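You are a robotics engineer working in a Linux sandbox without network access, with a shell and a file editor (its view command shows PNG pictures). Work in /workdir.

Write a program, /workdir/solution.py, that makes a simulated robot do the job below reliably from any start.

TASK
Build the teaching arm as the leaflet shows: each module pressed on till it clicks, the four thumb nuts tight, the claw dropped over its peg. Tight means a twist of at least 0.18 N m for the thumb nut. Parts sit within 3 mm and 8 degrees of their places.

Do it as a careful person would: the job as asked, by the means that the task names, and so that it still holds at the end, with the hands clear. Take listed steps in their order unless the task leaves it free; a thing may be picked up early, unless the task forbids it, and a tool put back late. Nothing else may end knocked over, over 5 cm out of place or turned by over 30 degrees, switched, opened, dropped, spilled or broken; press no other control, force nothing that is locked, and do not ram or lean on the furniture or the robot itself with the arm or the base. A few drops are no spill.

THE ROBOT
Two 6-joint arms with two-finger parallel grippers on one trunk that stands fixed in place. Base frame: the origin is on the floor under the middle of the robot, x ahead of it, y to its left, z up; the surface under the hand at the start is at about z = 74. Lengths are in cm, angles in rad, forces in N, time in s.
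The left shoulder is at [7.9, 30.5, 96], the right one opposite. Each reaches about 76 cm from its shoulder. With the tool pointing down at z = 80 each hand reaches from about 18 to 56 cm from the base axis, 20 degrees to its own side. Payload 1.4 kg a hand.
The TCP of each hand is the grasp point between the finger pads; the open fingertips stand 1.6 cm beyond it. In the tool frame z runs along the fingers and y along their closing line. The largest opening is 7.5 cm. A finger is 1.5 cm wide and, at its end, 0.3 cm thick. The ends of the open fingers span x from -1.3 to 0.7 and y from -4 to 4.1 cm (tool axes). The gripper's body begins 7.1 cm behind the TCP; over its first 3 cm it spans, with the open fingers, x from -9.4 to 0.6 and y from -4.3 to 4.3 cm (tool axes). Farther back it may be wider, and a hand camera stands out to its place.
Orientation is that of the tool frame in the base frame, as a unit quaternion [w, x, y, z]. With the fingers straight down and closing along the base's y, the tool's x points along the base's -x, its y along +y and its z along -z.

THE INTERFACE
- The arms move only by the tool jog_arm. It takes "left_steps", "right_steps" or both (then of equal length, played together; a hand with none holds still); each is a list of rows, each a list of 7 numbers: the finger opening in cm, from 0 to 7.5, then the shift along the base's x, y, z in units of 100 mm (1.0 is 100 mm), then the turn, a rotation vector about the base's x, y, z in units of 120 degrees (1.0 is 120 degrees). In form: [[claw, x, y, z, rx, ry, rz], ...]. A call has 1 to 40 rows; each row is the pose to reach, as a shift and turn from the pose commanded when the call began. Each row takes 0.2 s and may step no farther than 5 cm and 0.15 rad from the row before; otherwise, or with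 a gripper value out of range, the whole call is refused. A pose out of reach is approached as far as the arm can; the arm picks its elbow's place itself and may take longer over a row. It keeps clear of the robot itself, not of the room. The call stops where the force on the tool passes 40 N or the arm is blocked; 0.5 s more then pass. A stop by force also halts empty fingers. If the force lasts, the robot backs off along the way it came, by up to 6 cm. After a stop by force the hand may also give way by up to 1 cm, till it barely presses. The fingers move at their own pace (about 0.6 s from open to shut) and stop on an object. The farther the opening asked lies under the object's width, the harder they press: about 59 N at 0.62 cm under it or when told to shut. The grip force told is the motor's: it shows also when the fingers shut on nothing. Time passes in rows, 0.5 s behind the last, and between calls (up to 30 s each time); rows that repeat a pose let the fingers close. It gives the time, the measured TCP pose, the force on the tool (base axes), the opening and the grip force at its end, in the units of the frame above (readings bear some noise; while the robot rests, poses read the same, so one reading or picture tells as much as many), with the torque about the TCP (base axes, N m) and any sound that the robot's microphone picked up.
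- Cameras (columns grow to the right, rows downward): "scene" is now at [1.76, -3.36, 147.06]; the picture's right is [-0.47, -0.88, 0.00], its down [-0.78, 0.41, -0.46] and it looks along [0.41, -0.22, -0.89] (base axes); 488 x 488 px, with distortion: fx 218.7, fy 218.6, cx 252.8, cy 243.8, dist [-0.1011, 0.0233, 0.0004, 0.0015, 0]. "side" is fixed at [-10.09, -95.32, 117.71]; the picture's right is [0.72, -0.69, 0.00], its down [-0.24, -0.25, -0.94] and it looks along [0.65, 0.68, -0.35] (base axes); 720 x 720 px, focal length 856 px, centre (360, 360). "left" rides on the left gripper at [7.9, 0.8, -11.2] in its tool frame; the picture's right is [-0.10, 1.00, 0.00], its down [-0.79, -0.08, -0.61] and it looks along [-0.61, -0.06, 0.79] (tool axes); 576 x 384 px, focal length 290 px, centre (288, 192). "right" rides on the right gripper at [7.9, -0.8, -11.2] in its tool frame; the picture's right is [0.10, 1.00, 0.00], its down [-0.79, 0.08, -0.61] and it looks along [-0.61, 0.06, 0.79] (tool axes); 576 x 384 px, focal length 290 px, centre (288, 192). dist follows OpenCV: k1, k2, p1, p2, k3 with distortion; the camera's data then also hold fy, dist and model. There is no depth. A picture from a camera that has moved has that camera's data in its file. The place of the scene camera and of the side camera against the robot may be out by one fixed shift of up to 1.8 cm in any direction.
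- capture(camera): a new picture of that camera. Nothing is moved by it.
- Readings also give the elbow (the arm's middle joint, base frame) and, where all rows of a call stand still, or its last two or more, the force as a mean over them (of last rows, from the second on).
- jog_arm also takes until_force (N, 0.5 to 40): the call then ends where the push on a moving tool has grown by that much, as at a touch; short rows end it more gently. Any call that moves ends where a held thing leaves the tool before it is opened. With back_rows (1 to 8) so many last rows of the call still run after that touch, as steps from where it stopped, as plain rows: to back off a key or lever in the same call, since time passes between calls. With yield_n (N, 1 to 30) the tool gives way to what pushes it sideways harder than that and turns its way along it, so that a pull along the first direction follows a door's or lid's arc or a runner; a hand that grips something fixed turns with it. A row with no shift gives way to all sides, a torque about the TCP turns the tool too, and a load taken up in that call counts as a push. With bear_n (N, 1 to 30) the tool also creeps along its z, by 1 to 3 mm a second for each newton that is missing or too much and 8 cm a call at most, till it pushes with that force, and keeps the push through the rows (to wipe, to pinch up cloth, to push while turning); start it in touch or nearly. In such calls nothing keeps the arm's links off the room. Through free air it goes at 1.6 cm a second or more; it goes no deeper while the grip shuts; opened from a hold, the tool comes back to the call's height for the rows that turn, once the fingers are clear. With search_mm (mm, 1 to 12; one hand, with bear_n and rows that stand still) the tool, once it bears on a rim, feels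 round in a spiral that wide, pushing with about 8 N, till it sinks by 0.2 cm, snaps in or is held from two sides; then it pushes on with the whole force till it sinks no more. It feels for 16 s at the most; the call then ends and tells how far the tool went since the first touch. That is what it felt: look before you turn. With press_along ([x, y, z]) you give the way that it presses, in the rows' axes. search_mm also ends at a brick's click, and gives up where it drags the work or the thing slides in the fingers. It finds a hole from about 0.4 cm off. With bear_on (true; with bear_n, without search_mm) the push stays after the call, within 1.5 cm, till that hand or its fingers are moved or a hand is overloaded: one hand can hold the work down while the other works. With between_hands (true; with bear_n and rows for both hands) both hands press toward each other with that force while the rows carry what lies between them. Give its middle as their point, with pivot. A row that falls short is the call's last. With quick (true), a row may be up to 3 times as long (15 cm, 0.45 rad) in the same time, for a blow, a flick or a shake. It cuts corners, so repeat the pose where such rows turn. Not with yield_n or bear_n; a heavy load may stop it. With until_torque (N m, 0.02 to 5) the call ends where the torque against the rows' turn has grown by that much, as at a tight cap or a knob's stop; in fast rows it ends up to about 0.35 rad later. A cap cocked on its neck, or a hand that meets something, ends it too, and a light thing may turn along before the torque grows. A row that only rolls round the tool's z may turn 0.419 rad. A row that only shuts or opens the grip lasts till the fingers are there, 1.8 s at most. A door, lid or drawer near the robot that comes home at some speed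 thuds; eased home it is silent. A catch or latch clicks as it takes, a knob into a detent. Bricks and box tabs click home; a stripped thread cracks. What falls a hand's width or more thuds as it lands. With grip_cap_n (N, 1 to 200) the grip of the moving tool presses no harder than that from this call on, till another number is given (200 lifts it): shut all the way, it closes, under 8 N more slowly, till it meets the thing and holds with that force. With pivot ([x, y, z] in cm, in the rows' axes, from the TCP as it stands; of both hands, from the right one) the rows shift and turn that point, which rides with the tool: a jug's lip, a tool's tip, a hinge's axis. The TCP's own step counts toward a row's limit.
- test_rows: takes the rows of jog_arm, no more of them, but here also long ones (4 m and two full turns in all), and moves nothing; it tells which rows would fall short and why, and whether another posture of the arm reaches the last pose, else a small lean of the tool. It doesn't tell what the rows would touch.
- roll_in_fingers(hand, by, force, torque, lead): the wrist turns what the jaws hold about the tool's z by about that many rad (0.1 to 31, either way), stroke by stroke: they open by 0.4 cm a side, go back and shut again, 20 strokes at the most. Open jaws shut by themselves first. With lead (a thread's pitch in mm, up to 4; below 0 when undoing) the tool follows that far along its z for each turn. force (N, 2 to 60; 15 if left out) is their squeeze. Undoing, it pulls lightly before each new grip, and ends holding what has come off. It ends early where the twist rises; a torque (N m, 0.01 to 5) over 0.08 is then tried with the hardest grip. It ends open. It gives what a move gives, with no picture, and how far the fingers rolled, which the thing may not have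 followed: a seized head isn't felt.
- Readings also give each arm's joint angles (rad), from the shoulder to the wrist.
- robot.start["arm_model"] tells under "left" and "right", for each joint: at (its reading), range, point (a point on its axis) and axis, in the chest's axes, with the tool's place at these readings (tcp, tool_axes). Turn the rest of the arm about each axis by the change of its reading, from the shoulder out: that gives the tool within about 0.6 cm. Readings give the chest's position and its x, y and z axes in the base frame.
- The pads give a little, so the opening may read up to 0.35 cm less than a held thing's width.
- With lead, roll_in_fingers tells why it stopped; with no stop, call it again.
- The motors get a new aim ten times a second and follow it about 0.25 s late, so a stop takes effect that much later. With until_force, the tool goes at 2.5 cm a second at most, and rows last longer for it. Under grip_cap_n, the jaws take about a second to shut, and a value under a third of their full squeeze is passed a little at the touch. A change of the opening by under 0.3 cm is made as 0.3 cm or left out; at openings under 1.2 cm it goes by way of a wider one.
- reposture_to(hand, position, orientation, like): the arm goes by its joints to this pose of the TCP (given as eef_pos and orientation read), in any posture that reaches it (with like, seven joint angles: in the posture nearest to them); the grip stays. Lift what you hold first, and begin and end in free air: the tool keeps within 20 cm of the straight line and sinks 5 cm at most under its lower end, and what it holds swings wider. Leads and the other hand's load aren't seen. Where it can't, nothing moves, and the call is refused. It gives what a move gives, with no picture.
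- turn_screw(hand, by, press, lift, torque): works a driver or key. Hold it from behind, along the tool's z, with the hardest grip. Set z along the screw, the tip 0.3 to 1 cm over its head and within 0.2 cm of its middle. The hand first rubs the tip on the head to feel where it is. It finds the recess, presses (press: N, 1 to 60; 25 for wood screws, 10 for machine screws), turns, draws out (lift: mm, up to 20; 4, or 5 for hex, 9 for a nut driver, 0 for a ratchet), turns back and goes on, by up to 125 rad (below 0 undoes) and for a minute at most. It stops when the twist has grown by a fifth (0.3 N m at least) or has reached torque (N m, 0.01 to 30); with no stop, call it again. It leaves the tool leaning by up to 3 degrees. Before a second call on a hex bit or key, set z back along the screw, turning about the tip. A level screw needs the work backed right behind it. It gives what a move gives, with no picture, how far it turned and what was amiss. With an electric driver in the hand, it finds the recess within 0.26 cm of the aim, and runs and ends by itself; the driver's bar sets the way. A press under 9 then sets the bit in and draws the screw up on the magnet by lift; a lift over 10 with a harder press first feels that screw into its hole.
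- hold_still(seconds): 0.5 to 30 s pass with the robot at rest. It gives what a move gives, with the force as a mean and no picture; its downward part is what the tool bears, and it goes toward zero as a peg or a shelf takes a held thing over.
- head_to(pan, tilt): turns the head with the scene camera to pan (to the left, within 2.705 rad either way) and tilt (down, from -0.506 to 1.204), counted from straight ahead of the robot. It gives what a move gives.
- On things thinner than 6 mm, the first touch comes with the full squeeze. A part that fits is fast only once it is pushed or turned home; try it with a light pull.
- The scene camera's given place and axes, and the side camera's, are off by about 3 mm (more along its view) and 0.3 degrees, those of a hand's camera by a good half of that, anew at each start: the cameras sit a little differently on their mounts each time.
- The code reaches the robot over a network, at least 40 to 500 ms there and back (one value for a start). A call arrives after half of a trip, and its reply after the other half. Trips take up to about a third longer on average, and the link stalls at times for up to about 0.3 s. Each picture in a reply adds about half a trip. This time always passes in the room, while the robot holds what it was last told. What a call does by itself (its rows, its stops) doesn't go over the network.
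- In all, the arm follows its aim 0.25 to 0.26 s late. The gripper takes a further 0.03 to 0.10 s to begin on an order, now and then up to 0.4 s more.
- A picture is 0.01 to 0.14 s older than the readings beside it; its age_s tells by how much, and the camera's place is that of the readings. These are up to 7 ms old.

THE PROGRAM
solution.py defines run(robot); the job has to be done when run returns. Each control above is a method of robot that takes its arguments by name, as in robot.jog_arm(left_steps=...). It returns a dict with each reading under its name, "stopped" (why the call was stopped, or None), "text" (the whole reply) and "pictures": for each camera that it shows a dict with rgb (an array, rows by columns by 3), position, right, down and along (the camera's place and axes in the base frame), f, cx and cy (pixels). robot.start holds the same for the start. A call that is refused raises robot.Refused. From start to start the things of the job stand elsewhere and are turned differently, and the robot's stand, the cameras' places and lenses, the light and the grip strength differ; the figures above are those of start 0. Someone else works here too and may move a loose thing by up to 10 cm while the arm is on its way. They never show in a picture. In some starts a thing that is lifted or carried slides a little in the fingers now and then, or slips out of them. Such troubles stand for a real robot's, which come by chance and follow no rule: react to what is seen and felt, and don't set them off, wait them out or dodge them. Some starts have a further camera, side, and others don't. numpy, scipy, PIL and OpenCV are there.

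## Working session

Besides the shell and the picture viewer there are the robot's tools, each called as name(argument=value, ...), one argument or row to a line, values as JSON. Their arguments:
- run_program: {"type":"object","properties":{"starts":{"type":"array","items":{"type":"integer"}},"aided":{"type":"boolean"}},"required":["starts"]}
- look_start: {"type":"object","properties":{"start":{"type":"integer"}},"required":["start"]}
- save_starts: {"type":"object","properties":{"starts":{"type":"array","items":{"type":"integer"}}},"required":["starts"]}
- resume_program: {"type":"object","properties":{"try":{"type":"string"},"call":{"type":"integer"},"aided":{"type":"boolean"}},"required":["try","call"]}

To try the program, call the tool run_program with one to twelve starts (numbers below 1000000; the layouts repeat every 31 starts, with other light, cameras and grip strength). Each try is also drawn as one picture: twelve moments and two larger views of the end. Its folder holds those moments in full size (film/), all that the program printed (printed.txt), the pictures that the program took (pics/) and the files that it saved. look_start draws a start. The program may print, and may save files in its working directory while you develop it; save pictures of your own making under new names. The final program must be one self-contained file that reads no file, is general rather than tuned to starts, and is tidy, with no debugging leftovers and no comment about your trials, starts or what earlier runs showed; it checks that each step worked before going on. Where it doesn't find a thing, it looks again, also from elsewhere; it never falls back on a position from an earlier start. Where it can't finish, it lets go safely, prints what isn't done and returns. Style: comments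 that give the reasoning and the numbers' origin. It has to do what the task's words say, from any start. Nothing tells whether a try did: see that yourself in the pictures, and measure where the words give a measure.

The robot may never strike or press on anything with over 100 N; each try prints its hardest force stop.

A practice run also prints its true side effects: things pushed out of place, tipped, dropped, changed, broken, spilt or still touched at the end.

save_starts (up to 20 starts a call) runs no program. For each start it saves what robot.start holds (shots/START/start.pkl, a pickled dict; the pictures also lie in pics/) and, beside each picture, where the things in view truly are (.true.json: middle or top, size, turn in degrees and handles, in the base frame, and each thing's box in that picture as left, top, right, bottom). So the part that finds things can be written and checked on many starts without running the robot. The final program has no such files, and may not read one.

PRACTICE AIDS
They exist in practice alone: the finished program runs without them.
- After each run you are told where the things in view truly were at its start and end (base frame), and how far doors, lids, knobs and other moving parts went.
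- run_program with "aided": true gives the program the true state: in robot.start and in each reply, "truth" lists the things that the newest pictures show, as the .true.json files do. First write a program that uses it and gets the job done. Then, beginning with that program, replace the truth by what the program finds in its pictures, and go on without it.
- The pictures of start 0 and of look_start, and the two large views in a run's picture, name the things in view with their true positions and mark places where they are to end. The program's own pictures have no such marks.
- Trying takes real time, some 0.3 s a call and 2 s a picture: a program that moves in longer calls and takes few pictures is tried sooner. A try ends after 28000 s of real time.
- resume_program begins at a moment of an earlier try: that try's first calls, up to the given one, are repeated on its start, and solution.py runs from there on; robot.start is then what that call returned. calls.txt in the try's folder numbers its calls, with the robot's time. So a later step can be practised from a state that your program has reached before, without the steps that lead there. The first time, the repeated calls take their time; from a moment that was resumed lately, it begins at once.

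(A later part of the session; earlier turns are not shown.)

```bash
cd /workdir; awk '/===== nut 1/{f=1} f' runs/033_start204/log.txt | grep -v "look" | sed 's/base \[.*//; s/ray .*//' | cut -c1-150 | head -75
```

```text
[194 371s] ===== nut 1 left 60 15 cost 0.1 4.9 3.9
[196 376s]   approach (1.39 -0.03 -4.52|-0.1 -0.4 -0.5) moved (0.00 0.00 -0.00|0.0 0.0 -0.0)
[198 378s]   approach (0.51 0.04 -2.12|-0.3 0.1 0.3) moved (0.00 0.00 0.00|0.0 0.0 0.0)
[199 382s]   gripped 2.43 52.2 [ 1.1 -1.4  2.9] (-0.20 -0.03 -0.07|-0.1 0.5 0.0)
[201 383s]   lifted (-0.09 -0.01 -0.01|0.0 0.2 -0.0) 0.82 2.43
[202 387s]    HEARD None stopped in row 8 (left hand): the held thing left the tool; the commanded pose is now the measured one
[202 387s] SETBACK nut 1 stopped in row 8 (left hand): the held thing left the tool; the commanded pose is now the measured one | fit:2495 set_on:2470
[203 389s] SEEK nut 1 [44.43 20.57 74.01]
[205 391s]    guess nut 1 0.82 [47.33 23.02 74.01] 0 -62
[211 403s]    find nut 1 [(0, 33.9), (1, 29.1), (1, 29.1), (3, 29.3), (3, 29.3), (5, 32.6)]
[211 403s]    guess nut 1 0.81 [47.34 23.   74.01] 0 -59
[211 403s]    examined nut 1 [47.35 22.99 73.98] 0.0
[211 403s] ===== nut 1 left 75 15 cost 0.2 4.9 3.9
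[213 408s]   approach (1.34 0.24 -4.16|0.6 -0.6 0.7) moved (-0.00 0.01 0.01|0.0 -0.0 -0.0)
[215 411s]   approach (0.25 0.23 -2.31|-0.0 0.6 -0.2) moved (-0.01 0.01 0.02|0.0 0.0 -0.0)
[216 415s]   gripped 2.38 51.6 [-0.8  0.6  3.5] (0.07 0.03 0.03|-0.0 -0.3 0.1)
[218 417s]   lifted (0.00 -0.01 -0.01|-0.0 -0.1 -0.0) 0.8 2.38
[220 422s]   see enter F (0.09 0.21 2.74|0.2 -0.4 -0.3) F [-8.5  3.  -0.9] aim [0. 0.] 
[222 424s]   see enter F (-0.09 -0.07 1.25|-0.3 -0.0 -0.1) F [1.2 0.9 1.6] aim [0. 0.] 
[224 428s]   see enter T (-0.01 0.02 0.02|-0.2 -0.3 0.4) F [ 1.3 -0.1  1.1] aim [0. 0.] 
[226 432s]   see catch_thread T (0.07 0.10 0.43|0.1 0.1 -49.4) F [ 1.9 -2.1 -3.2] aim [0. 0.] 
[228 436s]   released (-0.05 -0.07 0.11|0.1 -0.0 -0.0) 0.71 clicks 0
[228 436s] ===== strokes nut 1 left tilt 15 sweep 145 secs 100
[230 440s]   nut 0.04 F [ 7.1 -3.2 -0.1] off (-1.06 0.73 4.04|-0.0 0.8 -0.1) 
[234 447s]   nut 0.06 F [-8.9  5.2 -0.3] off (-0.07 0.17 0.17|0.2 -0.2 0.2) 
[235 453s]   turned tq [ 0.07 -0.06  0.04] grip 30.4 2.43 F [-9.3  2.7 -0.1] off (0.17 0.10 -0.02|-0.2 -0.1 0.6)
[237 456s]   nut 0.02 F [-6.5  4.2  0.6] off (-0.06 0.06 0.12|-0.2 -0.2 -0.1) 
[238 460s]   turned tq [-0.01 -0.05  0.02] grip 25.8 2.42 F [-9.1  3.1 -0.6] off (0.16 0.11 -0.05|-0.2 -0.1 0.9)
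[240 463s]   nut 0.02 F [-8.1  4.5  0.6] off (-0.07 0.06 0.09|0.0 -0.2 0.2) 
[241 469s]   turned tq [ 0.03 -0.03  0.03] grip 29.2 2.42 F [-7.7  3.8  1. ] off (0.22 0.17 -0.01|-0.4 0.2 0.4)
[243 471s]   nut 0.04 F [-7.1  3.5  0.1] off (0.21 -0.12 0.08|-0.2 0.2 0.1) 
[244 475s]   turned tq [0.07 0.04 0.06] grip 40.2 2.43 F [ 7.4 -4.3  0. ] off (0.05 0.09 -0.24|-0.2 0.1 0.3)
[246 477s]   prove 40 [0.   0.06 0.   0.06] 40.5
[248 479s]   nut 0.05 F [-7.9  4.8  0.2] off (-0.05 0.16 0.04|0.1 -0.1 -0.1) 
[249 484s]   turned tq [ 0.03 -0.1   0.03] grip 29.9 2.46 F [-4.2  1.9  0.9] off (0.20 0.13 -0.07|-0.2 -0.3 0.8)
[251 488s]   nut 0.09 F [-7.6  4.3 -0.7] off (-0.04 0.02 0.04|-0.1 0.1 0.1) 
[252 492s]   turned tq [ 0.04 -0.07  0.03] grip 29.5 2.42 F [-9.5  3.7 -0.3] off (0.16 0.17 -0.03|-0.1 0.1 0.8)
[254 495s]   nut 0.04 F [-5.9  2.7  0.4] off (-0.01 0.05 0.04|0.1 -0.3 0.1) 
[255 500s]   turned tq [ 0.01 -0.04  0.03] grip 25.3 2.43 F [-8.5  2.9  0.1] off (0.22 0.10 -0.02|-0.2 0.1 0.8)
[257 503s]   nut 0.03 F [-8.3  3.7  0. ] off (0.12 -0.07 0.06|-0.2 -0.0 0.4) 
[258 506s]   turned tq [0.04 0.   0.02] grip 40.3 2.42 F [-6.2  1.8 -0.5] off (0.18 0.06 0.03|-0.3 -0.1 0.1)
[260 508s]   prove 40 [0.   0.02 0.01 0.06] 40.5
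[262 510s]   nut 0.03 F [-8.   5.4 -0.8] off (-0.11 0.14 0.03|-0.0 -0.2 -0.0) 
[263 515s]   turned tq [ 0.02 -0.05  0.06] grip 29.9 2.45 F [-8.9  3.6  0. ] off (0.21 0.07 -0.03|-0.6 0.1 0.3)
[265 518s]   nut 0.05 F [-8.3  4.5 -0.2] off (-0.06 0.08 -0.00|-0.2 -0.1 -0.2) 
[266 524s]   turned tq [ 0.03 -0.03  0.02] grip 30.0 2.43 F [-7.8  3.2  1.3] off (0.20 0.10 -0.02|-0.1 0.3 0.9)
[268 527s]   nut 0.04 F [-7.9  4.9 -0.3] off (0.05 0.03 0.07|-0.1 -0.1 0.1) 
[269 531s]   turned tq [ 0.03 -0.03  0.03] grip 29.6 2.42 F [-9.5  4.1  0.4] off (0.21 0.09 -0.01|-0.2 0.1 0.7)
[271 534s]   nut 0.05 F [-8.5  4.4 -0.4] off (0.23 -0.10 0.10|0.1 0.2 0.4) 
[272 537s]   turned tq [0.04 0.09 0.04] grip 41.3 2.4 F [ 7.7 -3.6  0.8] off (-0.00 0.14 -0.26|-0.5 0.2 0.0)
[274 540s]   prove 40 [0.   0.04 0.03 0.05] 40.8
[276 542s]   nut 0.07 F [-3.3  2.4  0.8] off (-0.00 0.10 -0.01|-0.1 -0.3 -0.1) 
[277 546s]   turned tq [ 0.04 -0.05  0.01] grip 29.6 2.46 F [-9.3  3.1  1.5] off (0.11 0.10 0.01|-0.3 0.2 0.7)
[279 550s]   nut 0.05 F [-8.5  4.2 -0.3] off (-0.02 0.05 0.02|-0.2 -0.2 0.0) 
[280 554s]   turned tq [ 0.03 -0.02  0.08] grip 29.2 2.46 F [-7.9  3.3  0.7] off (0.19 0.09 -0.04|-0.3 0.3 0.8)
[282 557s]   nut 0.06 F [-7.9  5.2 -0.5] off (-0.04 0.06 -0.02|-0.1 -0.1 0.1) 
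[283 562s]   turned tq [ 0.   -0.09  0.03] grip 29.8 2.43 F [ 0.6 -0.5  1. ] off (0.19 0.11 -0.05|-0.2 0.3 0.2)
[285 564s]   nut 0.01 F [-7.4  3.5  0.3] off (0.16 -0.10 0.06|-0.2 0.2 0.2) 
[286 568s]   turned tq [0.07 0.01 0.03] grip 40.5 2.43 F [-2.4  0.8 -0.5] off (0.11 0.10 -0.12|-0.0 0.2 -0.0)
[288 570s]   prove 40 [0.   0.03 0.03 0.05] 39.9
[290 572s]   nut 0.07 F [-1.2  1.2  1.4] off (-0.09 0.09 -0.06|0.1 -0.0 0.0) 
[291 577s]   turned tq [ 0.03 -0.09  0.04] grip 29.5 2.43 F [-9.   3.8 -0.3] off (0.12 0.12 -0.01|-0.2 -0.0 0.8)
[293 580s]   nut 0.06 F [-8.8  4.4 -0.3] off (-0.01 0.03 0.10|-0.0 -0.3 0.1) 
[294 585s]   turned tq [ 0.05 -0.07  0.03] grip 30.4 2.45 F [-8.9  4.6  0.4] off (0.21 0.10 0.02|-0.4 0.3 0.6)
[296 588s]   nut 0.07 F [0.8 0.  1. ] off (-0.03 0.04 -0.09|-0.2 -0.2 -0.0) 
[297 593s]   turned tq [ 0.04 -0.06  0.05] grip 29.2 2.46 F [-8.9  3.6 -0.1] off (0.19 0.15 -0.04|-0.1 0.4 0.5)
[299 595s]   nut 0.03 F [-5.7  2.5  0. ] off (0.14 -0.06 -0.08|0.1 0.3 0.3) 
[300 598s]   turned tq [0.05 0.02 0.02] grip 45.5 2.45 F [ 3.4 -3.4 -0.1] off (0.17 0.06 -0.08|-0.1 0.0 -0.1)
[302 601s]   prove 40 [0.   0.02 0.05 0.03] 45.4
[304 603s]   nut 0.04 F [ 1.6 -0.5 -0.1] off (-0.07 0.11 0.05|-0.1 -0.2 -0.2) 
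[305 608s]   turned tq [ 0.02 -0.06  0.02] grip 23.8 2.42 F [-8.9  3.3  0. ] off (0.21 0.05 0.13|-0.4 0.1 0.8)
[307 611s]   nut 0.06 F [-7.4  6.  -0.2] off (-0.04 0.00 0.09|-0.2 0.0 0.1) 
[308 615s]   turned tq [ 0.02 -0.03  0.01] grip 25.0 2.43 F [-9.2  3.5  1.5] off (0.19 0.14 0.06|-0.2 0.1 0.8)
[310 618s]   nut 0.07 F [-2.4  2.3  0.8] off (-0.00 0.04 -0.07|-0.2 -0.0 0.1) 
[311 623s]   turned tq [ 0.03 -0.06  0.03] grip 30.2 2.46 F [-9.9  3.1 -0.1] off (0.20 0.13 0.00|-0.0 0.2 0.6)
```

```bash
cd /workdir; ls; wc -l src/*; ls runs | tail -15
```

```text
dev
old
pics
runs
shots
solution.py
src
start0
v
   288 src/a_geometry.py
    77 src/b_shapes.py
   214 src/c_vision.py
   196 src/d_belief.py
   291 src/e_arm.py
   324 src/f_world.py
   432 src/g_plan.py
   713 src/h_job.py
  2535 total
032_start2156
032_start2187
033_start189
033_start196
033_start197
033_start199
033_start203
033_start204
033_start205
033_start208
033_start210
033_start211
033_start214
033_start215
tmp
```

```bash
cd /workdir; sed -n 1,420p src/h_job.py
```

```text
# ---------------------------------------------------------------- setting a part on

class Hunt:
    """Where a socket may truly take its peg, given where it was seen to stand on the rim."""

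    STEP = .02
    GRID = np.stack(np.meshgrid(*[np.arange(-15, 16) * STEP] * 2), -1)
    PLAY = .06          # the clearance of the kit's joints, and about the scatter of a move

    def __init__(self, cov):
        self.odds = np.exp(-.5 * (self.GRID @ np.linalg.inv(cov) * self.GRID).sum(-1))

    def missed(self, at):
        self.odds *= 1 - .75 * np.exp(-(abs(self.GRID - at).max(-1) / self.PLAY) ** 4)

    def best(self):
        chance = cv2.GaussianBlur(self.odds, (0, 0), self.PLAY / self.STEP)
        return self.GRID.reshape(-1, 2)[chance.argmax()]


def watch(world, arm, touched=False):
    """A picture with a part in the hand. A touch bends the arm in ways that it doesn't read."""
    thing, kalman = arm.held, world.kalman
    kalman.loosen(thing, [.01, .005, .01, .1 * DEG, .25 * DEG, .1 * DEG])
    if touched:
        kalman.loosen(arm.tool, spread6(.08, .08, .25, .25))
        kalman.loosen(world['base'], spread6(.03, 0, 0, .2))
    view = arm.capture()
    return view, world.follow_held(arm, view)


def let_go(arm, opening, distance, rest=None, ease=None):
    """Opens and draws back along the fingers from the pose rest, after easing to a command."""
    arm.held = None
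    rest, ease = arm.tool.pose if rest is None else rest, arm.aim if ease is None else ease
    poses = np.array(arm.line([back(rest, distance)], 1.1, start=rest))
    rows = [ease] * 3 + arm.rows_for(poses[arm.room(arm.joints_for(poses)) > -.05])
    arm.jog(rows + rows[-1:], [arm.opening] * 2 + [opening] * (len(rows) - 1))
    arm.unsettle(0)


class Fitting:
    """Sets the part that a hand holds onto its seat."""

    # Blur makes the held part look a little larger, and so nearer to the camera, than it is.
    NEARER = .04

    def __init__(self, world, part, plan, engaged):
        self.world, self.part, self.plan, self.arm = world, part, plan, plan.arm
        self.thing, self.host = world[part.name], world[part.host]
        self.seat = part.seat @ plan.spin
        self.aside = np.zeros(2)
        # Whether the part is on its peg, and the pose and command at which the hand leaves it.
        self.engaged, self.rest, self.ease = engaged, None, None

    def in_hand(self):
        ray = unit(self.thing.local[:3, 3] - self.arm.camera.local[:3, 3])
        return pose(self.NEARER * ray) @ self.thing.local

    def goal(self, height, aside=None, twist=0.):
        """The tool's pose that has the part this high over its seat."""
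        aside = self.aside if aside is None else aside
        return (self.host.pose @ pose((*aside, height)) @ self.seat @ pose(yaw=twist)
                @ inv(self.in_hand()))

    def see(self, touched=False):
        """The part's shift from its seat, from a new picture."""
        view, supports = watch(self.world, self.arm, touched)
        if not touched:
            self.world.confirm(self.arm, view, supports, self.world['base'])
        if self.thing.support < .3 and not self.engaged:
            raise Setback('it does not show in the hand')
        T = inv(self.host.pose) @ self.arm.tool.pose @ self.in_hand()
        log('  see', sys._getframe(1).f_code.co_name, 'T' if touched else 'F', fmt(step_between(self.seat, T)), 'F', self.arm.force, 'aim', self.aside, 'ray', unit(move(inv(self.host.pose), self.thing.pose[:3, 3]) - move(inv(self.host.pose), self.arm.camera.pose[:3, 3])))   #DEV
        return T[:3, 3] - self.seat[:3, 3]

    def bear(self, force):
        return self.arm.give(-UP * force, self.thing.pose[:3, 3])

    def enter(self):
        """Gets the socket over its peg: aims by eye, lowers, and tries again after a miss.

        The joints have no chamfer and little more play than a move of the arm scatters.
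        """
        arm, depth = self.arm, self.part.depth
        self.see()
        hunt = None
        for _ in range(12):
            # Coming from above leaves the joints' friction as it will be on the way down.
            over = [self.goal(depth + 1.2)] if hunt else []
            for _ in range(3):
                arm.steer(*over, self.goal(depth + .7), stride=.6)
                over, shift = [], self.see()
                if np.linalg.norm(shift[:2] - self.aside) < .35 and shift[2] > depth + .2:
                    break
            if not hunt:
                slopes = self.thing.within(self.host)[1][:2]
                hunt = Hunt(2 * slopes @ self.world.kalman.cov @ slopes.T + .04 ** 2 * np.eye(2))
            arm.steer(self.goal(depth + .45), self.goal(depth - .45), stride=.2, free=False)
            for may_slide in (self.plan.grip.hold.width > 1.38, False):
                shift = self.see(touched=True)
                if self.is_in(shift):
                    return
                if shift[2] < depth + .15:
                    hunt.missed(shift[:2])
                self.aside = hunt.best()
                if not may_slide or shift[2] > depth + .35:
                    break
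                self.slide(shift[:2])
        raise Setback('it does not go onto its seat')

    def is_in(self, shift):
        if self.part.kind == 'nut':
            return np.linalg.norm(shift[:2]) < .12 and shift[2] < .7 and self.catch_thread()
        self.engaged = shift[2] < self.part.depth - .18 and np.linalg.norm(shift[:2]) < .35
        if self.engaged:
            self.aside = .7 * shift[:2]
        return self.engaged

    def slide(self, start):
        """Drags the part from the rim across the socket's place and back, bearing on it lightly.

        The soft arm winds up by about half a centimetre before the part follows.
        """
        way = self.aside - start
        far = np.linalg.norm(way) + .55
        spots = [start + unit(way) * s for s in np.r_[np.arange(.1, far, .11), far, far]]
        poses = [self.goal(self.part.depth - .1, spot) for spot in spots + [self.aside]]
        self.arm.jog([q + self.bear(3.5) for q in self.arm.rows_for(poses)])

    def catch_thread(self):
        """Gives the nut its first turn, and tries with a light pull whether it has taken."""
        arm = self.arm
        twists = np.linspace(0, FIRST_TURN, 8)[1:]
        rows = arm.rows_for([self.goal(self.part.depth - .1, twist=twist) for twist in twists])
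        rows = [q + self.bear(4) for q in rows]
        self.rest = self.goal(self.part.depth - .08, twist=FIRST_TURN)
        self.engaged, self.ease = True, rows[-1] - self.bear(4)
        arm.jog(rows + [arm.rows_for([raised(self.rest, .15)])[0] - self.bear(3.5)] * 2)
        self.engaged = self.see(touched=True)[2] < self.part.depth + .1
        return self.engaged

    def push(self):
        """Pushes the part home: till it clicks, or as hard as its kind needs."""
        arm, part = self.arm, self.part
        # The stiffest click takes 24 N, and the arm stops by itself at 40 N.
        enough = {'spacer': 0, 'claw': 0, 'deck': 8, 'battery': 20}.get(part.kind, 29)
        for _ in range(4):
            self.rest = self.goal(0)
            rows = arm.rows_for(arm.line([self.rest], .45))
            # Friction leaves the hand bearing a little at that command, so it can't undo a click.
            self.ease, rows = rows[-1], [q + self.bear(2.5) for q in rows]
            force, goal = 2.5, min(enough, 20) + 2
            while goal < 56:
                rows += [self.ease + self.bear(f) for f in np.arange(goal, force, -6)[::-1]]
                arm.jog(rows + rows[-1:])
                log('  push', goal, arm.force, arm.clicks, fmt(step_between(self.rest, arm.tool.pose)))   #DEV
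                if arm.clicks or arm.force[2] > enough - 1 or enough < 10:
                    break
                rows, force, goal = [], goal, goal + np.clip(enough + 2 - arm.force[2], 3, 8)
            if arm.clicks:
                return
            if enough > 10:
                arm.jog([self.ease + self.bear(4)] * 2)
            shift = self.see(touched=True)
            # A spacer drops the last bit by itself.
            if shift[2] < (.7 if part.kind == 'spacer' else .13) and not part.clicks:
                return
            if shift[2] < .13 and self.holds_fast():
                return
            if shift[2] > part.depth - .1:
                self.engaged = False
                break
            self.wiggle(shift[2])
        raise Setback('it does not go home')

    def holds_fast(self):
        self.arm.jog([self.arm.rows_for([self.goal(.15)])[0] - self.bear(2.5)] * 3)
        return self.see(touched=True)[2] < .15

    def wiggle(self, height):
        """Frees a part that sticks on its way down."""
        angles = np.arange(1, 17) * np.pi / 4
        poses = [self.goal(height - .1, .3 * np.array([np.cos(a), np.sin(a)]), DEG * np.sin(a / 2))
                 for a in angles] + [self.goal(height - .1, np.zeros(2))]
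        self.arm.jog([q + self.bear(5) for q in self.arm.rows_for(poses)])
        self.aside = np.zeros(2)

    def leave(self, height, doubt):
        """Lets go of the part on its peg, and looks at how high it has stayed."""
        thing = self.thing
        thing.rest_on(self.host, raised(self.seat, height), spread6(.07, doubt, .7, 1.5))
        self.world.kalman.loosen(self.world['base'], spread6(.1, 0, 0, .6))
        let_go(self.arm, self.plan.release, self.plan.grip.standoff - 1, self.rest, self.ease)
        support = self.world.study(self.arm, self.arm.capture()).get(thing, SURE)
        log('  released', fmt(step_between(self.seat, thing.local)), round(float(support), 2), 'clicks', self.arm.clicks)   #DEV
        # A click is proof enough, and a spacer can't leave its stud.
        if support < .3 and not self.arm.clicks and self.part.kind != 'spacer':
            thing.found = False
            raise Setback('it does not show on its seat')

    def run(self):
        arm, part = self.arm, self.part
        arm.clicks = 0
        try:
            if not self.engaged:
                self.enter()
            if part.kind != 'nut':
                self.push()
        except Setback:
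            # Moving off with a part that is on its peg would drag the whole base along.
            if self.engaged:
                self.rest = self.ease = None
                self.thing.fitted = part.kind == 'nut' or arm.clicks > 0
                self.leave(part.depth if part.kind == 'nut' else min(part.depth / 2, .5), .3)
            else:
                arm.steer(raised(arm.tool.pose, 2.), free=False)
            raise
        self.thing.fitted = True
        self.leave(part.depth - .08 if part.kind == 'nut' else 0, .15)


# ---------------------------------------------------------------- running a nut down

class Tightening:
    """Turns a nut that has caught its thread, stroke by stroke, till it is tight.

    The pads slip on the nut at about 0.012 N m for each newton of squeeze. That limits the twist
    to less than what would turn the whole base on the table (about 0.6 N m).
    """

    WIDTH, OPEN = 2.45, 4.4
    # A free nut reads up to 0.13 N m from the joints' friction; tight is 0.18 more than that.
    FREE, TIGHT = .17, .33
    # In long sweeps the joints trail their commands by this much more than in small steps.
    FRICTION = 1.8

    def __init__(self, world, part, swing, squeeze):
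        self.world, self.part, self.swing, self.arm = world, part, swing, swing.arm
        self.nut, self.squeeze, self.firm = world[part.name], squeeze, 40
        self.middle = self.heading = (swing.first + swing.last) / 2

    def height(self):
        return self.nut.local[2, 3] - self.part.seat[2, 3]

    def at(self, heading):
        """The tool's pose; while the nut stands high there is room to take it lower down."""
        seat = raised(self.part.seat, max(self.height(), 0) / 2)
        return self.swing.at(move(self.world['base'].pose, seat[:3, 3]), heading)

    def arc(self, end):
        """The rows that swing the hand on to this heading."""
        count = int(np.ceil(abs(end - self.heading) / self.swing.stride))
        headings, self.heading = np.linspace(self.heading, end, count + 1), end
        return self.arm.rows_for(self.at(headings), self.FRICTION)

    def see(self):
        """Takes a picture; returns how far the hand is from where it should be."""
        world, arm = self.world, self.arm
        world.kalman.loosen(self.nut, spread6(.005, .05, .1, 0))
        world.kalman.loosen(arm.tool, spread6(.08, .08, .25, .25))
        world.kalman.loosen(world['base'], spread6(.1, 0, 0, .6))
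        view = arm.capture()
        world.confirm(arm, view, world.study(arm, view), world['base'])
        log('  nut %.2f'%self.height(), 'F', arm.force, 'off', fmt(step_between(self.at(self.heading), arm.tool.pose)), 'base', world['base'].pose[:2, 3], '%.1f'%(yaw_of(world['base'].pose) / DEG), 'offset', arm.offset / DEG)   #DEV
        return np.linalg.norm(step_between(self.at(self.heading), arm.tool.pose)[:3])

    def come_in(self):
        """Comes along the fingers from free air, which shows what the commands are off by."""
        arm = self.arm
        arm.steer(back(self.at(self.heading), 4.5), back(self.at(self.heading), 2.5), stride=1.2)
        arm.steer(self.at(self.heading), free=False)

    def return_to(self, heading):
        """Opens, swings back and sees that the fingers stand on either side of the nut's axis.

        A tilted fingertip reaches down beside the nut only with one corner, so half a centimetre
        off it would squeeze the nut's rim and ride up on it.
        """
        arm = self.arm
        rows = self.arc(heading)
        arm.jog([arm.aim] + rows[1:] + rows[-1:], self.OPEN, quick=True)
        for attempt in range(6):
            miss = self.see()
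            if miss > .8 or miss > .35 and attempt == 2:
                self.come_in()
                continue
            arm.offset += .6 * (arm.aim - arm.q - arm.drag - arm.offset)
            if miss < .35:
                return
            arm.steer(self.at(heading), free=False)
        raise Setback('the fingers do not come to stand beside it')

    def turn_to(self, heading, force, **manner):
        """Grips and turns; returns the twist at the end. The squeeze is full 0.62 cm under."""
        arm, rows = self.arm, self.arc(heading)
        opening = self.WIDTH - .62 * force / self.squeeze
        arm.jog(rows[:1] + rows + rows[-1:], [self.OPEN] + [opening] * (len(rows) + 1), quick=True,
                **manner)
        log('  turned', 'tq', arm.torque, 'grip', arm.squeeze, arm.gap, 'F', arm.force, 'off', fmt(step_between(self.at(self.heading), arm.tool.pose)))   #DEV
        return arm.torque[2]

    def stroke(self):
        """One long turn with a light grip; returns whether the nut may have come to its seat.

        Pads that slip on it for long would walk off it, so a rising twist ends the turn.
        """
        arm, low = self.arm, self.height() < .2
        self.return_to(self.swing.first)
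        try:
            twist = self.turn_to(self.swing.last, 27, **({'until_torque': .12} if low else {}))
        except Stopped:
            turned = yaw_of(arm.tool.pose @ inv(self.at(self.middle)))
            log('  stopped at', round(turned / DEG), 'tq', arm.torque, 'grip', arm.squeeze, arm.gap, 'F', arm.force)   #DEV
            self.heading = self.middle + turned
            return True
        return arm.squeeze < 7 or low and twist > self.FREE

    def prove(self):
        """Turns on in small steps with a firmer grip; returns whether it twice reads tight."""
        self.return_to(self.middle + 15 * DEG)
        twists = [0, self.turn_to(self.middle + 5 * DEG, self.firm)]
        if self.arm.squeeze < self.firm / 4:
            self.nut.found = False
            raise Setback('the fingers have missed it')
        while sorted(twists)[-2] < self.TIGHT and len(twists) < 9 and self.heading > self.swing.last:
            if len(twists) > 3 and max(twists) < self.FREE:
                break
            self.arm.jog(self.arc(self.heading - 5 * DEG)[1:])
            twists.append(self.arm.torque[2])
        log('  prove', self.firm, np.array(twists), self.arm.squeeze)   #DEV
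        twist = sorted(twists)[-2]
        # In between, it is the pads that slip.
        self.firm += 8 * (.22 < twist < self.TIGHT)
        return twist >= self.TIGHT

    def run_down(self):
        sweep, unproved = self.swing.first - self.swing.last, 0
        # Twice the six turns of the thread are allowed for.
        for _ in range(int(24 * np.pi / sweep)):
            # The pictures give the height to about a turn of the 1 mm thread.
            unproved += sweep * (self.height() < .13)
            if self.stroke() or unproved > 2 * np.pi:
                unproved = 0
                if self.prove():
                    return True
        return False

    def visit(self, work):
        """Comes to the nut, does the work and draws back."""
        self.see()
        try:
            self.come_in()
            return work()
        finally:
            # Opening before anything else, as the least turn back would slacken it.
            self.arm.opening = self.OPEN
            let_go(self.arm, self.OPEN, 3.5)

    def run(self):
        """A nut can bind short of its seat and be free again after it has been let go.

        So it has to prove tight on a further visit, and on three if it still looks high.
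        """
        for _ in range(4):
            if not self.visit(self.run_down):
                break
            if all(self.visit(self.prove) for _ in range(1 if self.height() < .07 else 3)):
                return
        raise Setback('it does not get tight')


# ---------------------------------------------------------------- the job

class Job:
    def __init__(self, robot):
        self.robot, self.world = robot, World(robot)
        self.chance, self.failures = np.random.default_rng(0), 0
        # Each hand's full squeeze, the arm that last moved, and the latest grip with its gap.
        self.squeeze, self.last_arm, self.grip, self.gap = {}, None, None, 0.
        self.done = []

    def whim(self, count):
        return self.chance.uniform(0, .5 * min(self.failures, 3), count)

    # ---- getting about

    def park(self, arm):
        side = np.sign(arm.foot[1])
        T = pose((30, 42 * side, 99), tool_axes(20 * DEG * side, 5 * DEG))
        if np.linalg.norm(step_between(T, arm.tool.pose)[:3]) > 11:
            travel(self.world, arm, arm.inverse(T))

    def bring(self, arm, q, opening=None):
        for other in self.world.arms:
            if other is not arm:
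                self.park(other)
        travel(self.world, arm, q, opening)
        self.last_arm = arm

    def view_of(self, arm, spot, **how):
        """A picture of a spot, or None if the arm can't get one."""
        q = vantage(self.world, arm, np.array(spot, float), **how)
        if q is None:
            return None
        self.bring(arm, q, WIDEST)
        return arm.capture()

    # ---- finding

    def survey(self):
        """Finds the base, then photographs the table to both sides of it."""
        world = self.world
        right, left = world.arms
        for y in (-12, -35, 5, -55):
            view = self.view_of(right, (50, y, TABLE_Z))
            world.take_tint(right, [view])
            merit, T = world.sight_base(right, view)
```

```bash
cd /workdir; sed -n 420,713p src/h_job.py
```

```text
            merit, T = world.sight_base(right, view)
            if merit > .25:
                break
        else:
            raise Setback('the base is not to be seen')
        shots = [(right, view)]
        for arm, offsets in ((right, ((14, -8), (16, -32), (-6, -14), (-6, -34))),
                             (left, ((0, 0), (14, 16), (16, 36), (-6, 14), (-6, 36)))):
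            for offset in offsets:
                view = self.view_of(arm, (*(T[:2, 3] + offset), TABLE_Z))
                shots += [(arm, view)] if view else []
        world.survey(shots)
        for name in SOUGHT:
            if not world[name].known:
                try:
                    self.seek(world[name])
                except Setback as setback:
                    print(f'{setback}; it will be sought again later')

    def seek(self, thing):
        """Looks for a lost thing: around its last place from several sides, then everywhere."""
        world = self.world
        thing = next(t for t in thing.chain()[::-1] if not t.found)
        base, last = world['base'].pose[:3, 3], thing.pose[:3, 3]
        views = []
        if last.any():
            views = [(last, 17, 0), ((*last[:2], TABLE_Z), 23, .6), ((*last[:2], TABLE_Z), 23, -.6)]
        spots = [base + (dx, dy, 0) for dx in (-14, 2, 18) for dy in (-42, -21, 0, 21, 42)]
        spots.sort(key=lambda spot: np.linalg.norm(spot - last))
        views += [(spot, 20, swing) for swing in (0, .6) for spot in spots]
        log('SEEK', thing.name, last)   #DEV
        for spot, height, swing in views:
            shot = self.look_at(spot, height=height, swing=swing)
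            if not shot:
                continue
            if thing.name in PLATEAUS:
                found = world.relock(*shot, thing) or world.find(*shot, thing)
            else:
                found = world.relock(*shot, thing) or world.find(*shot, thing, range(6), ASTRAY)
                found = found and (thing.parent or self.examine(thing))
            if found:
                return
        raise Setback(f'the {thing.name} is not to be seen')

    def look_at(self, spot, **how):
        """The nearer arm and its picture of a spot, or None."""
        arm = min(self.world.arms, key=lambda arm: np.linalg.norm(arm.foot - spot))
        view = self.view_of(arm, spot, **how)
        if view:
            self.world.study(arm, view)
        return view and (arm, view)

    def examine(self, thing):
        """Takes close-ups from three sides, as one picture doesn't tell how a fallen part lies."""
        world, spot = self.world, move(thing.pose, thing.shape.middle)
        thing.found, shots, close_ups = False, [], []
        for swing in (-.8, .8, 0):
            shot = self.look_at(spot, height=12, swing=swing)
            if shot:
                shots.append(shot)
                close_ups.append(world.evidence(*shot))
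        if shots and world.find(*shots[-1], thing, range(6), LIKELY, close_ups):
            for arm, view in shots:
                arm.recall(view)
                world.study(arm, view)
            log('   examined', thing.name, thing.pose[:3, 3], round(lean_of(thing.pose) / DEG, 1))   #DEV
        return thing.found

    # ---- handling

    def pick(self, part, plan):
        world, arm, grip = self.world, plan.arm, plan.grip
        thing, planned = world[part.name], world[part.name].pose
        standoff = grip.standoff
        self.bring(arm, arm.joints_for(back(planned @ grip.pose, standoff)), plan.opening)
        for far in (True, False):
            view = arm.capture()
            world.confirm(arm, view, world.study(arm, view), thing)
            if far and part.kind == 'disc' and thing.parent is None:
                world.read_peg(arm, view, thing)
            moved = step_between(planned, thing.pose)
            log('  approach', fmt(step_between(arm.tool.pose, thing.pose @ grip.pose)), 'moved', fmt(moved))   #DEV
            if np.linalg.norm(moved[:3]) > 2 or np.linalg.norm(moved[3:]) > 12 * DEG:
                raise Setback('it lies elsewhere than thought', blame=False)
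            if far:
                arm.steer(*(back(thing.pose @ grip.pose, d) for d in (standoff - .8, 2.2)), stride=1.2)
        rows = arm.rows_for(arm.line([back(thing.pose @ grip.pose, d) for d in (1.5, 0)], .8))
        arm.jog(rows + rows[-1:] * 3, [plan.opening] * (len(rows) + 1) + [0, 0])
        log('  gripped', arm.gap, arm.squeeze, arm.force, fmt(step_between(arm.tool.pose, thing.pose @ grip.pose)))   #DEV
        self.gap = arm.gap
        if not grip.hold.width - grip.hold.boss - .43 < self.gap < grip.width + .27:
            self.world.kalman.loosen(thing, spread6(.5, .1, 2, 8))
            let_go(arm, plan.opening, standoff)
            raise Setback(f'the fingers met something {self.gap:.1f} cm wide')
        self.squeeze[arm] = arm.squeeze
        if world['stand'].parent is thing:
            world['stand'].attach(None)
        thing.attach(arm.tool)
        arm.held, self.grip, thing.support, thing.fitted = thing, grip, 0, False
        self.square_up(arm, thing, grip)

    def lift(self, arm, rise):
        world, thing = self.world, arm.held
        arm.steer(raised(arm.tool.pose, rise), stride=1.2)
        world.kalman.loosen(thing, [.04, .01, .04, .1 * DEG, .4 * DEG, .1 * DEG])
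        before = thing.local   #DEV
        watch(world, arm)
        log('  lifted', fmt(step_between(before, thing.local)), round(float(thing.support), 2), arm.gap)   #DEV

    def square_up(self, arm, thing, grip):
        """Feeds in that shutting the fingers has centred the part and laid it flat to the pads."""
        kalman, flat_sided = self.world.kalman, grip.hold.closing is not None
        yaw = 6 if flat_sided else 2 if thing.kind == 'disc' else 0
        # Pads that have missed a boss hold the part by the middle of its body.
        centre = grip.centre * [arm.gap > grip.hold.width - .43, 1, 1]
        # A part that is met askew either turns to the pads or stays wedged by its corners.
        if grip.skew and arm.gap < grip.hold.width + .1:
            thing.local = thing.local @ pose(centre, yaw=grip.skew) @ pose(-centre)
        elif grip.skew:
            flat_sided = False
        kalman.loosen(thing, [.05 + .4 * abs(grip.skew), .4, .03, 2 * DEG, .7 * DEG, yaw * DEG],
                      thing.local[:3, :3] @ about(2, grip.heading))
        T, slopes = thing.within(arm.tool)
        lever = T[:3, :3] @ centre
        rows = [(slopes[:3] - cross_matrix(lever) @ slopes[3:])[1]]
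        residuals, spread = [-(T[:3, 3] + lever)[1]], [.04]
        for axis in [UP] + flat_sided * [about(2, grip.heading)[:, 0]]:
            along = T[:3, :3] @ axis
            rows.append(-(cross_matrix(along) @ slopes[3:])[1])
            residuals.append(-along[1])
            spread.append(.4 * DEG)
        kalman.observe(np.array(rows), np.array(residuals), spread)

    def put_down(self, arm, spot, opening):
        """Sets the held part on the table, feeling for it."""
        world, thing = self.world, arm.held
        self.bring(arm, arm.joints_for(raised(spot, 2.5) @ inv(thing.local)))
        watch(world, arm)
        arm.steer(raised(spot, .7) @ inv(thing.local), stride=.7)
        unloaded = arm.force[2]
        for height in (-.1, -.4, -.7, -1.):
            arm.steer(raised(spot, height) @ inv(thing.local), stride=.3, free=False)
            log('  down', height, arm.force, unloaded)   #DEV
            if arm.force[2] > unloaded + 3:
                break
        thing.rest_on(None, thing.shape.on_table(thing.pose), spread6(.3, .03, .2, 3))
        let_go(arm, opening, self.grip.standoff)
        view = arm.capture()
        world.confirm(arm, view, world.study(arm, view), thing)

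    def relay(self, part, spot, plan):
        """Takes a part to another spot on the table."""
        thing = self.world[part.name]
        self.pick(part, plan)
        self.lift(plan.arm, 3.5)
        arrival = spot @ plan.spin @ plan.grip.pose @ thing.local
        self.put_down(plan.arm, thing.shape.on_table(arrival), plan.release)

    def set_aside(self, arm):
        """Puts the held part on a free spot that leaves the hand room, lying as it does now."""
        thing = arm.held
        spots = free_spots(self.world, thing, rest_of(thing.pose))
        grasps = spots @ inv(thing.local)
        rooms = [(*hand_room(self.world, arm, thing, [raised(grasps[k], .4)], self.grip, 2.5, (1.4,)),
                  spots[k]) for k in np.argsort(strain(arm, grasps, 3.5))[:40]]
        opening, _, spot = max(rooms, key=lambda room: min(room[1], .1))
        self.put_down(arm, spot, opening)

    def free_hands(self):
        """After a setback: sets down what a hand still holds, and draws the hands back."""
        world = self.world
        for arm in world.arms:
            thing = arm.held
            if thing:
                arm.jog([arm.aim] * 2)
            if thing and arm.gap < max(self.gap - 1, .7):
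                # It has slipped out, and lies somewhere below.
                thing.rest_on(None, thing.shape.on_table(thing.pose), spread6(1, .05, .5, 6))
                arm.held, thing.found = None, False
            elif thing:
                self.set_aside(arm)
            elif clearance(world, arm, arm.q, arm.gap)[0] < .5:
                let_go(arm, max(arm.opening, min(arm.gap + 1.2, WIDEST)), 4)

    # ---- one part after another

    def shift_of(self, part):
        """How far a part is from its seat."""
        T = inv(self.world[part.host].pose) @ self.world[part.name].pose
        return T[:3, 3] - part.seat[:3, 3]

    def is_on(self, part):
        """Only what was pushed home counts: a part that falls onto its seat merely looks so."""
        fast = part.clicks or part.kind == 'nut'
        return self.world[part.name].fitted and abs(self.shift_of(part)).max() < (1.2 if fast else .3)

    def set_on(self, part):
        """Takes a part to its seat, by way of the table where that gives a much better grip."""
        world, thing = self.world, self.world[part.name]
        for _ in range(4):
            righting = rest_of(thing.pose) and plan_righting(world, part, thing.pose, self.whim)
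            if righting:
                log('===== righting', part.name, rest_of(thing.pose), rest_of(righting[0]))   #DEV
                self.relay(part, *righting)
        if rest_of(thing.pose):
            raise Setback('it lies toppled over')
        *aside, height = self.shift_of(part)
        over_seat = np.linalg.norm(aside) < .5
        engaged = over_seat and thing.parent is world[part.host] and height < part.depth - .1
        for _ in range(3):
            target = world[part.host].pose @ part.seat
            plan = plan_move(world, part, thing.pose, target, True, self.whim)
            cost = plan.cost if plan else np.inf
            stopover = cost > 1.6 and not over_seat and plan_stopover(
                world, part, thing.pose, target, self.whim)
            if not stopover or stopover[0] + 1.2 > cost:
                break
            _, spot, plan = stopover
            log('===== stopover', part.name, plan.arm.side, round(plan.grip.heading / DEG), round(plan.grip.tilt / DEG), round(plan.grip.skew / DEG), 'cost %.1f -> %.1f' % (cost, stopover[0]), spot[:2, 3])   #DEV
            self.relay(part, spot, plan)
            plan = None
        if not plan:
            raise Setback('no hand can take it to its seat')
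        log('=====', part.name, plan.arm.side, round(plan.grip.heading / DEG), round(plan.grip.tilt / DEG), 'cost %.1f' % plan.cost, plan.opening, plan.release)   #DEV
        self.pick(part, plan)
        fitting = Fitting(world, part, plan, engaged)
        if not engaged:
            self.lift(plan.arm, max(3.5, over_seat * (part.depth + 2 - height)))
            self.bring(plan.arm, plan.arm.joints_for(fitting.goal(part.depth + 2)))
        fitting.run()

    def tighten(self, part):
        world = self.world
        swing = plan_swing(world, world[part.name], (world['base'].pose @ part.seat)[:3, 3],
                           Tightening.OPEN, self.last_arm)
        arm = swing.arm
        log('===== strokes', part.name, arm.side, 'tilt', round(swing.grip.tilt / DEG), 'sweep', round((swing.first - swing.last) / DEG), 'secs', round(swing.seconds()))   #DEV
        dump(self, f'j{ROBOT.n}_tig{part.name[-1]}.pkl')   #DEV
        tightening = Tightening(world, part, swing, self.squeeze.get(arm, 55.))
        self.bring(arm, arm.joints_for(back(tightening.at(tightening.heading), 4.5)), Tightening.OPEN)
        tightening.run()

    def fit(self, part):
        """Gets one part on, starting afresh after each setback. Returns whether it is on."""
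        thing, self.failures = self.world[part.name], 0
        for attempt in range(14):
            try:
                if attempt:
                    self.free_hands()
                for needed in (self.world['base'], thing):
                    while not needed.known:
                        self.seek(needed)
                if not self.is_on(part):
                    self.set_on(part)
                if self.is_on(part):
                    thing.attach(self.world[part.host])
                    if part.kind == 'nut':
                        self.tighten(part)
                    return True
            except (Setback, self.robot.Refused) as setback:
                print(f'{part.name}: {setback}')
                log('SETBACK', part.name, setback, '|', ' '.join(f'{f.name}:{f.lineno}' for f in traceback.extract_tb(setback.__traceback__)))   #DEV
                self.failures += getattr(setback, 'blame', True)
                if self.failures > 4:
                    break
                # Repeated trouble may mean that it doesn't lie the way it seems to.
                thing.found &= self.failures < 2 or thing.parent is not None
        return False

    def run(self):
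        try:
            self.survey()
            self.build()
        except (Setback, self.robot.Refused) as setback:
            print(setback)
        self.finish()

    def build(self):
        for part in PARTS[len(self.done):]:
            dump(self, f'j{ROBOT.n}_{part.name[:3] + part.name[-1]}.pkl')   #DEV
            if not self.fit(part):
                break
            self.done.append(part)

    def finish(self):
        """Lets go of everything, takes the hands clear and says what is not done."""
        for step in (self.free_hands, *(lambda arm=arm: self.park(arm) for arm in self.world.arms)):
            try:
                step()
            except (Setback, self.robot.Refused) as setback:
                print(setback)
        missing = [part.name for part in PARTS if part not in self.done]
        print('Not done: ' + ', '.join(missing) if missing else 'The teaching arm is built.')
        log('END', missing)   #DEV
```

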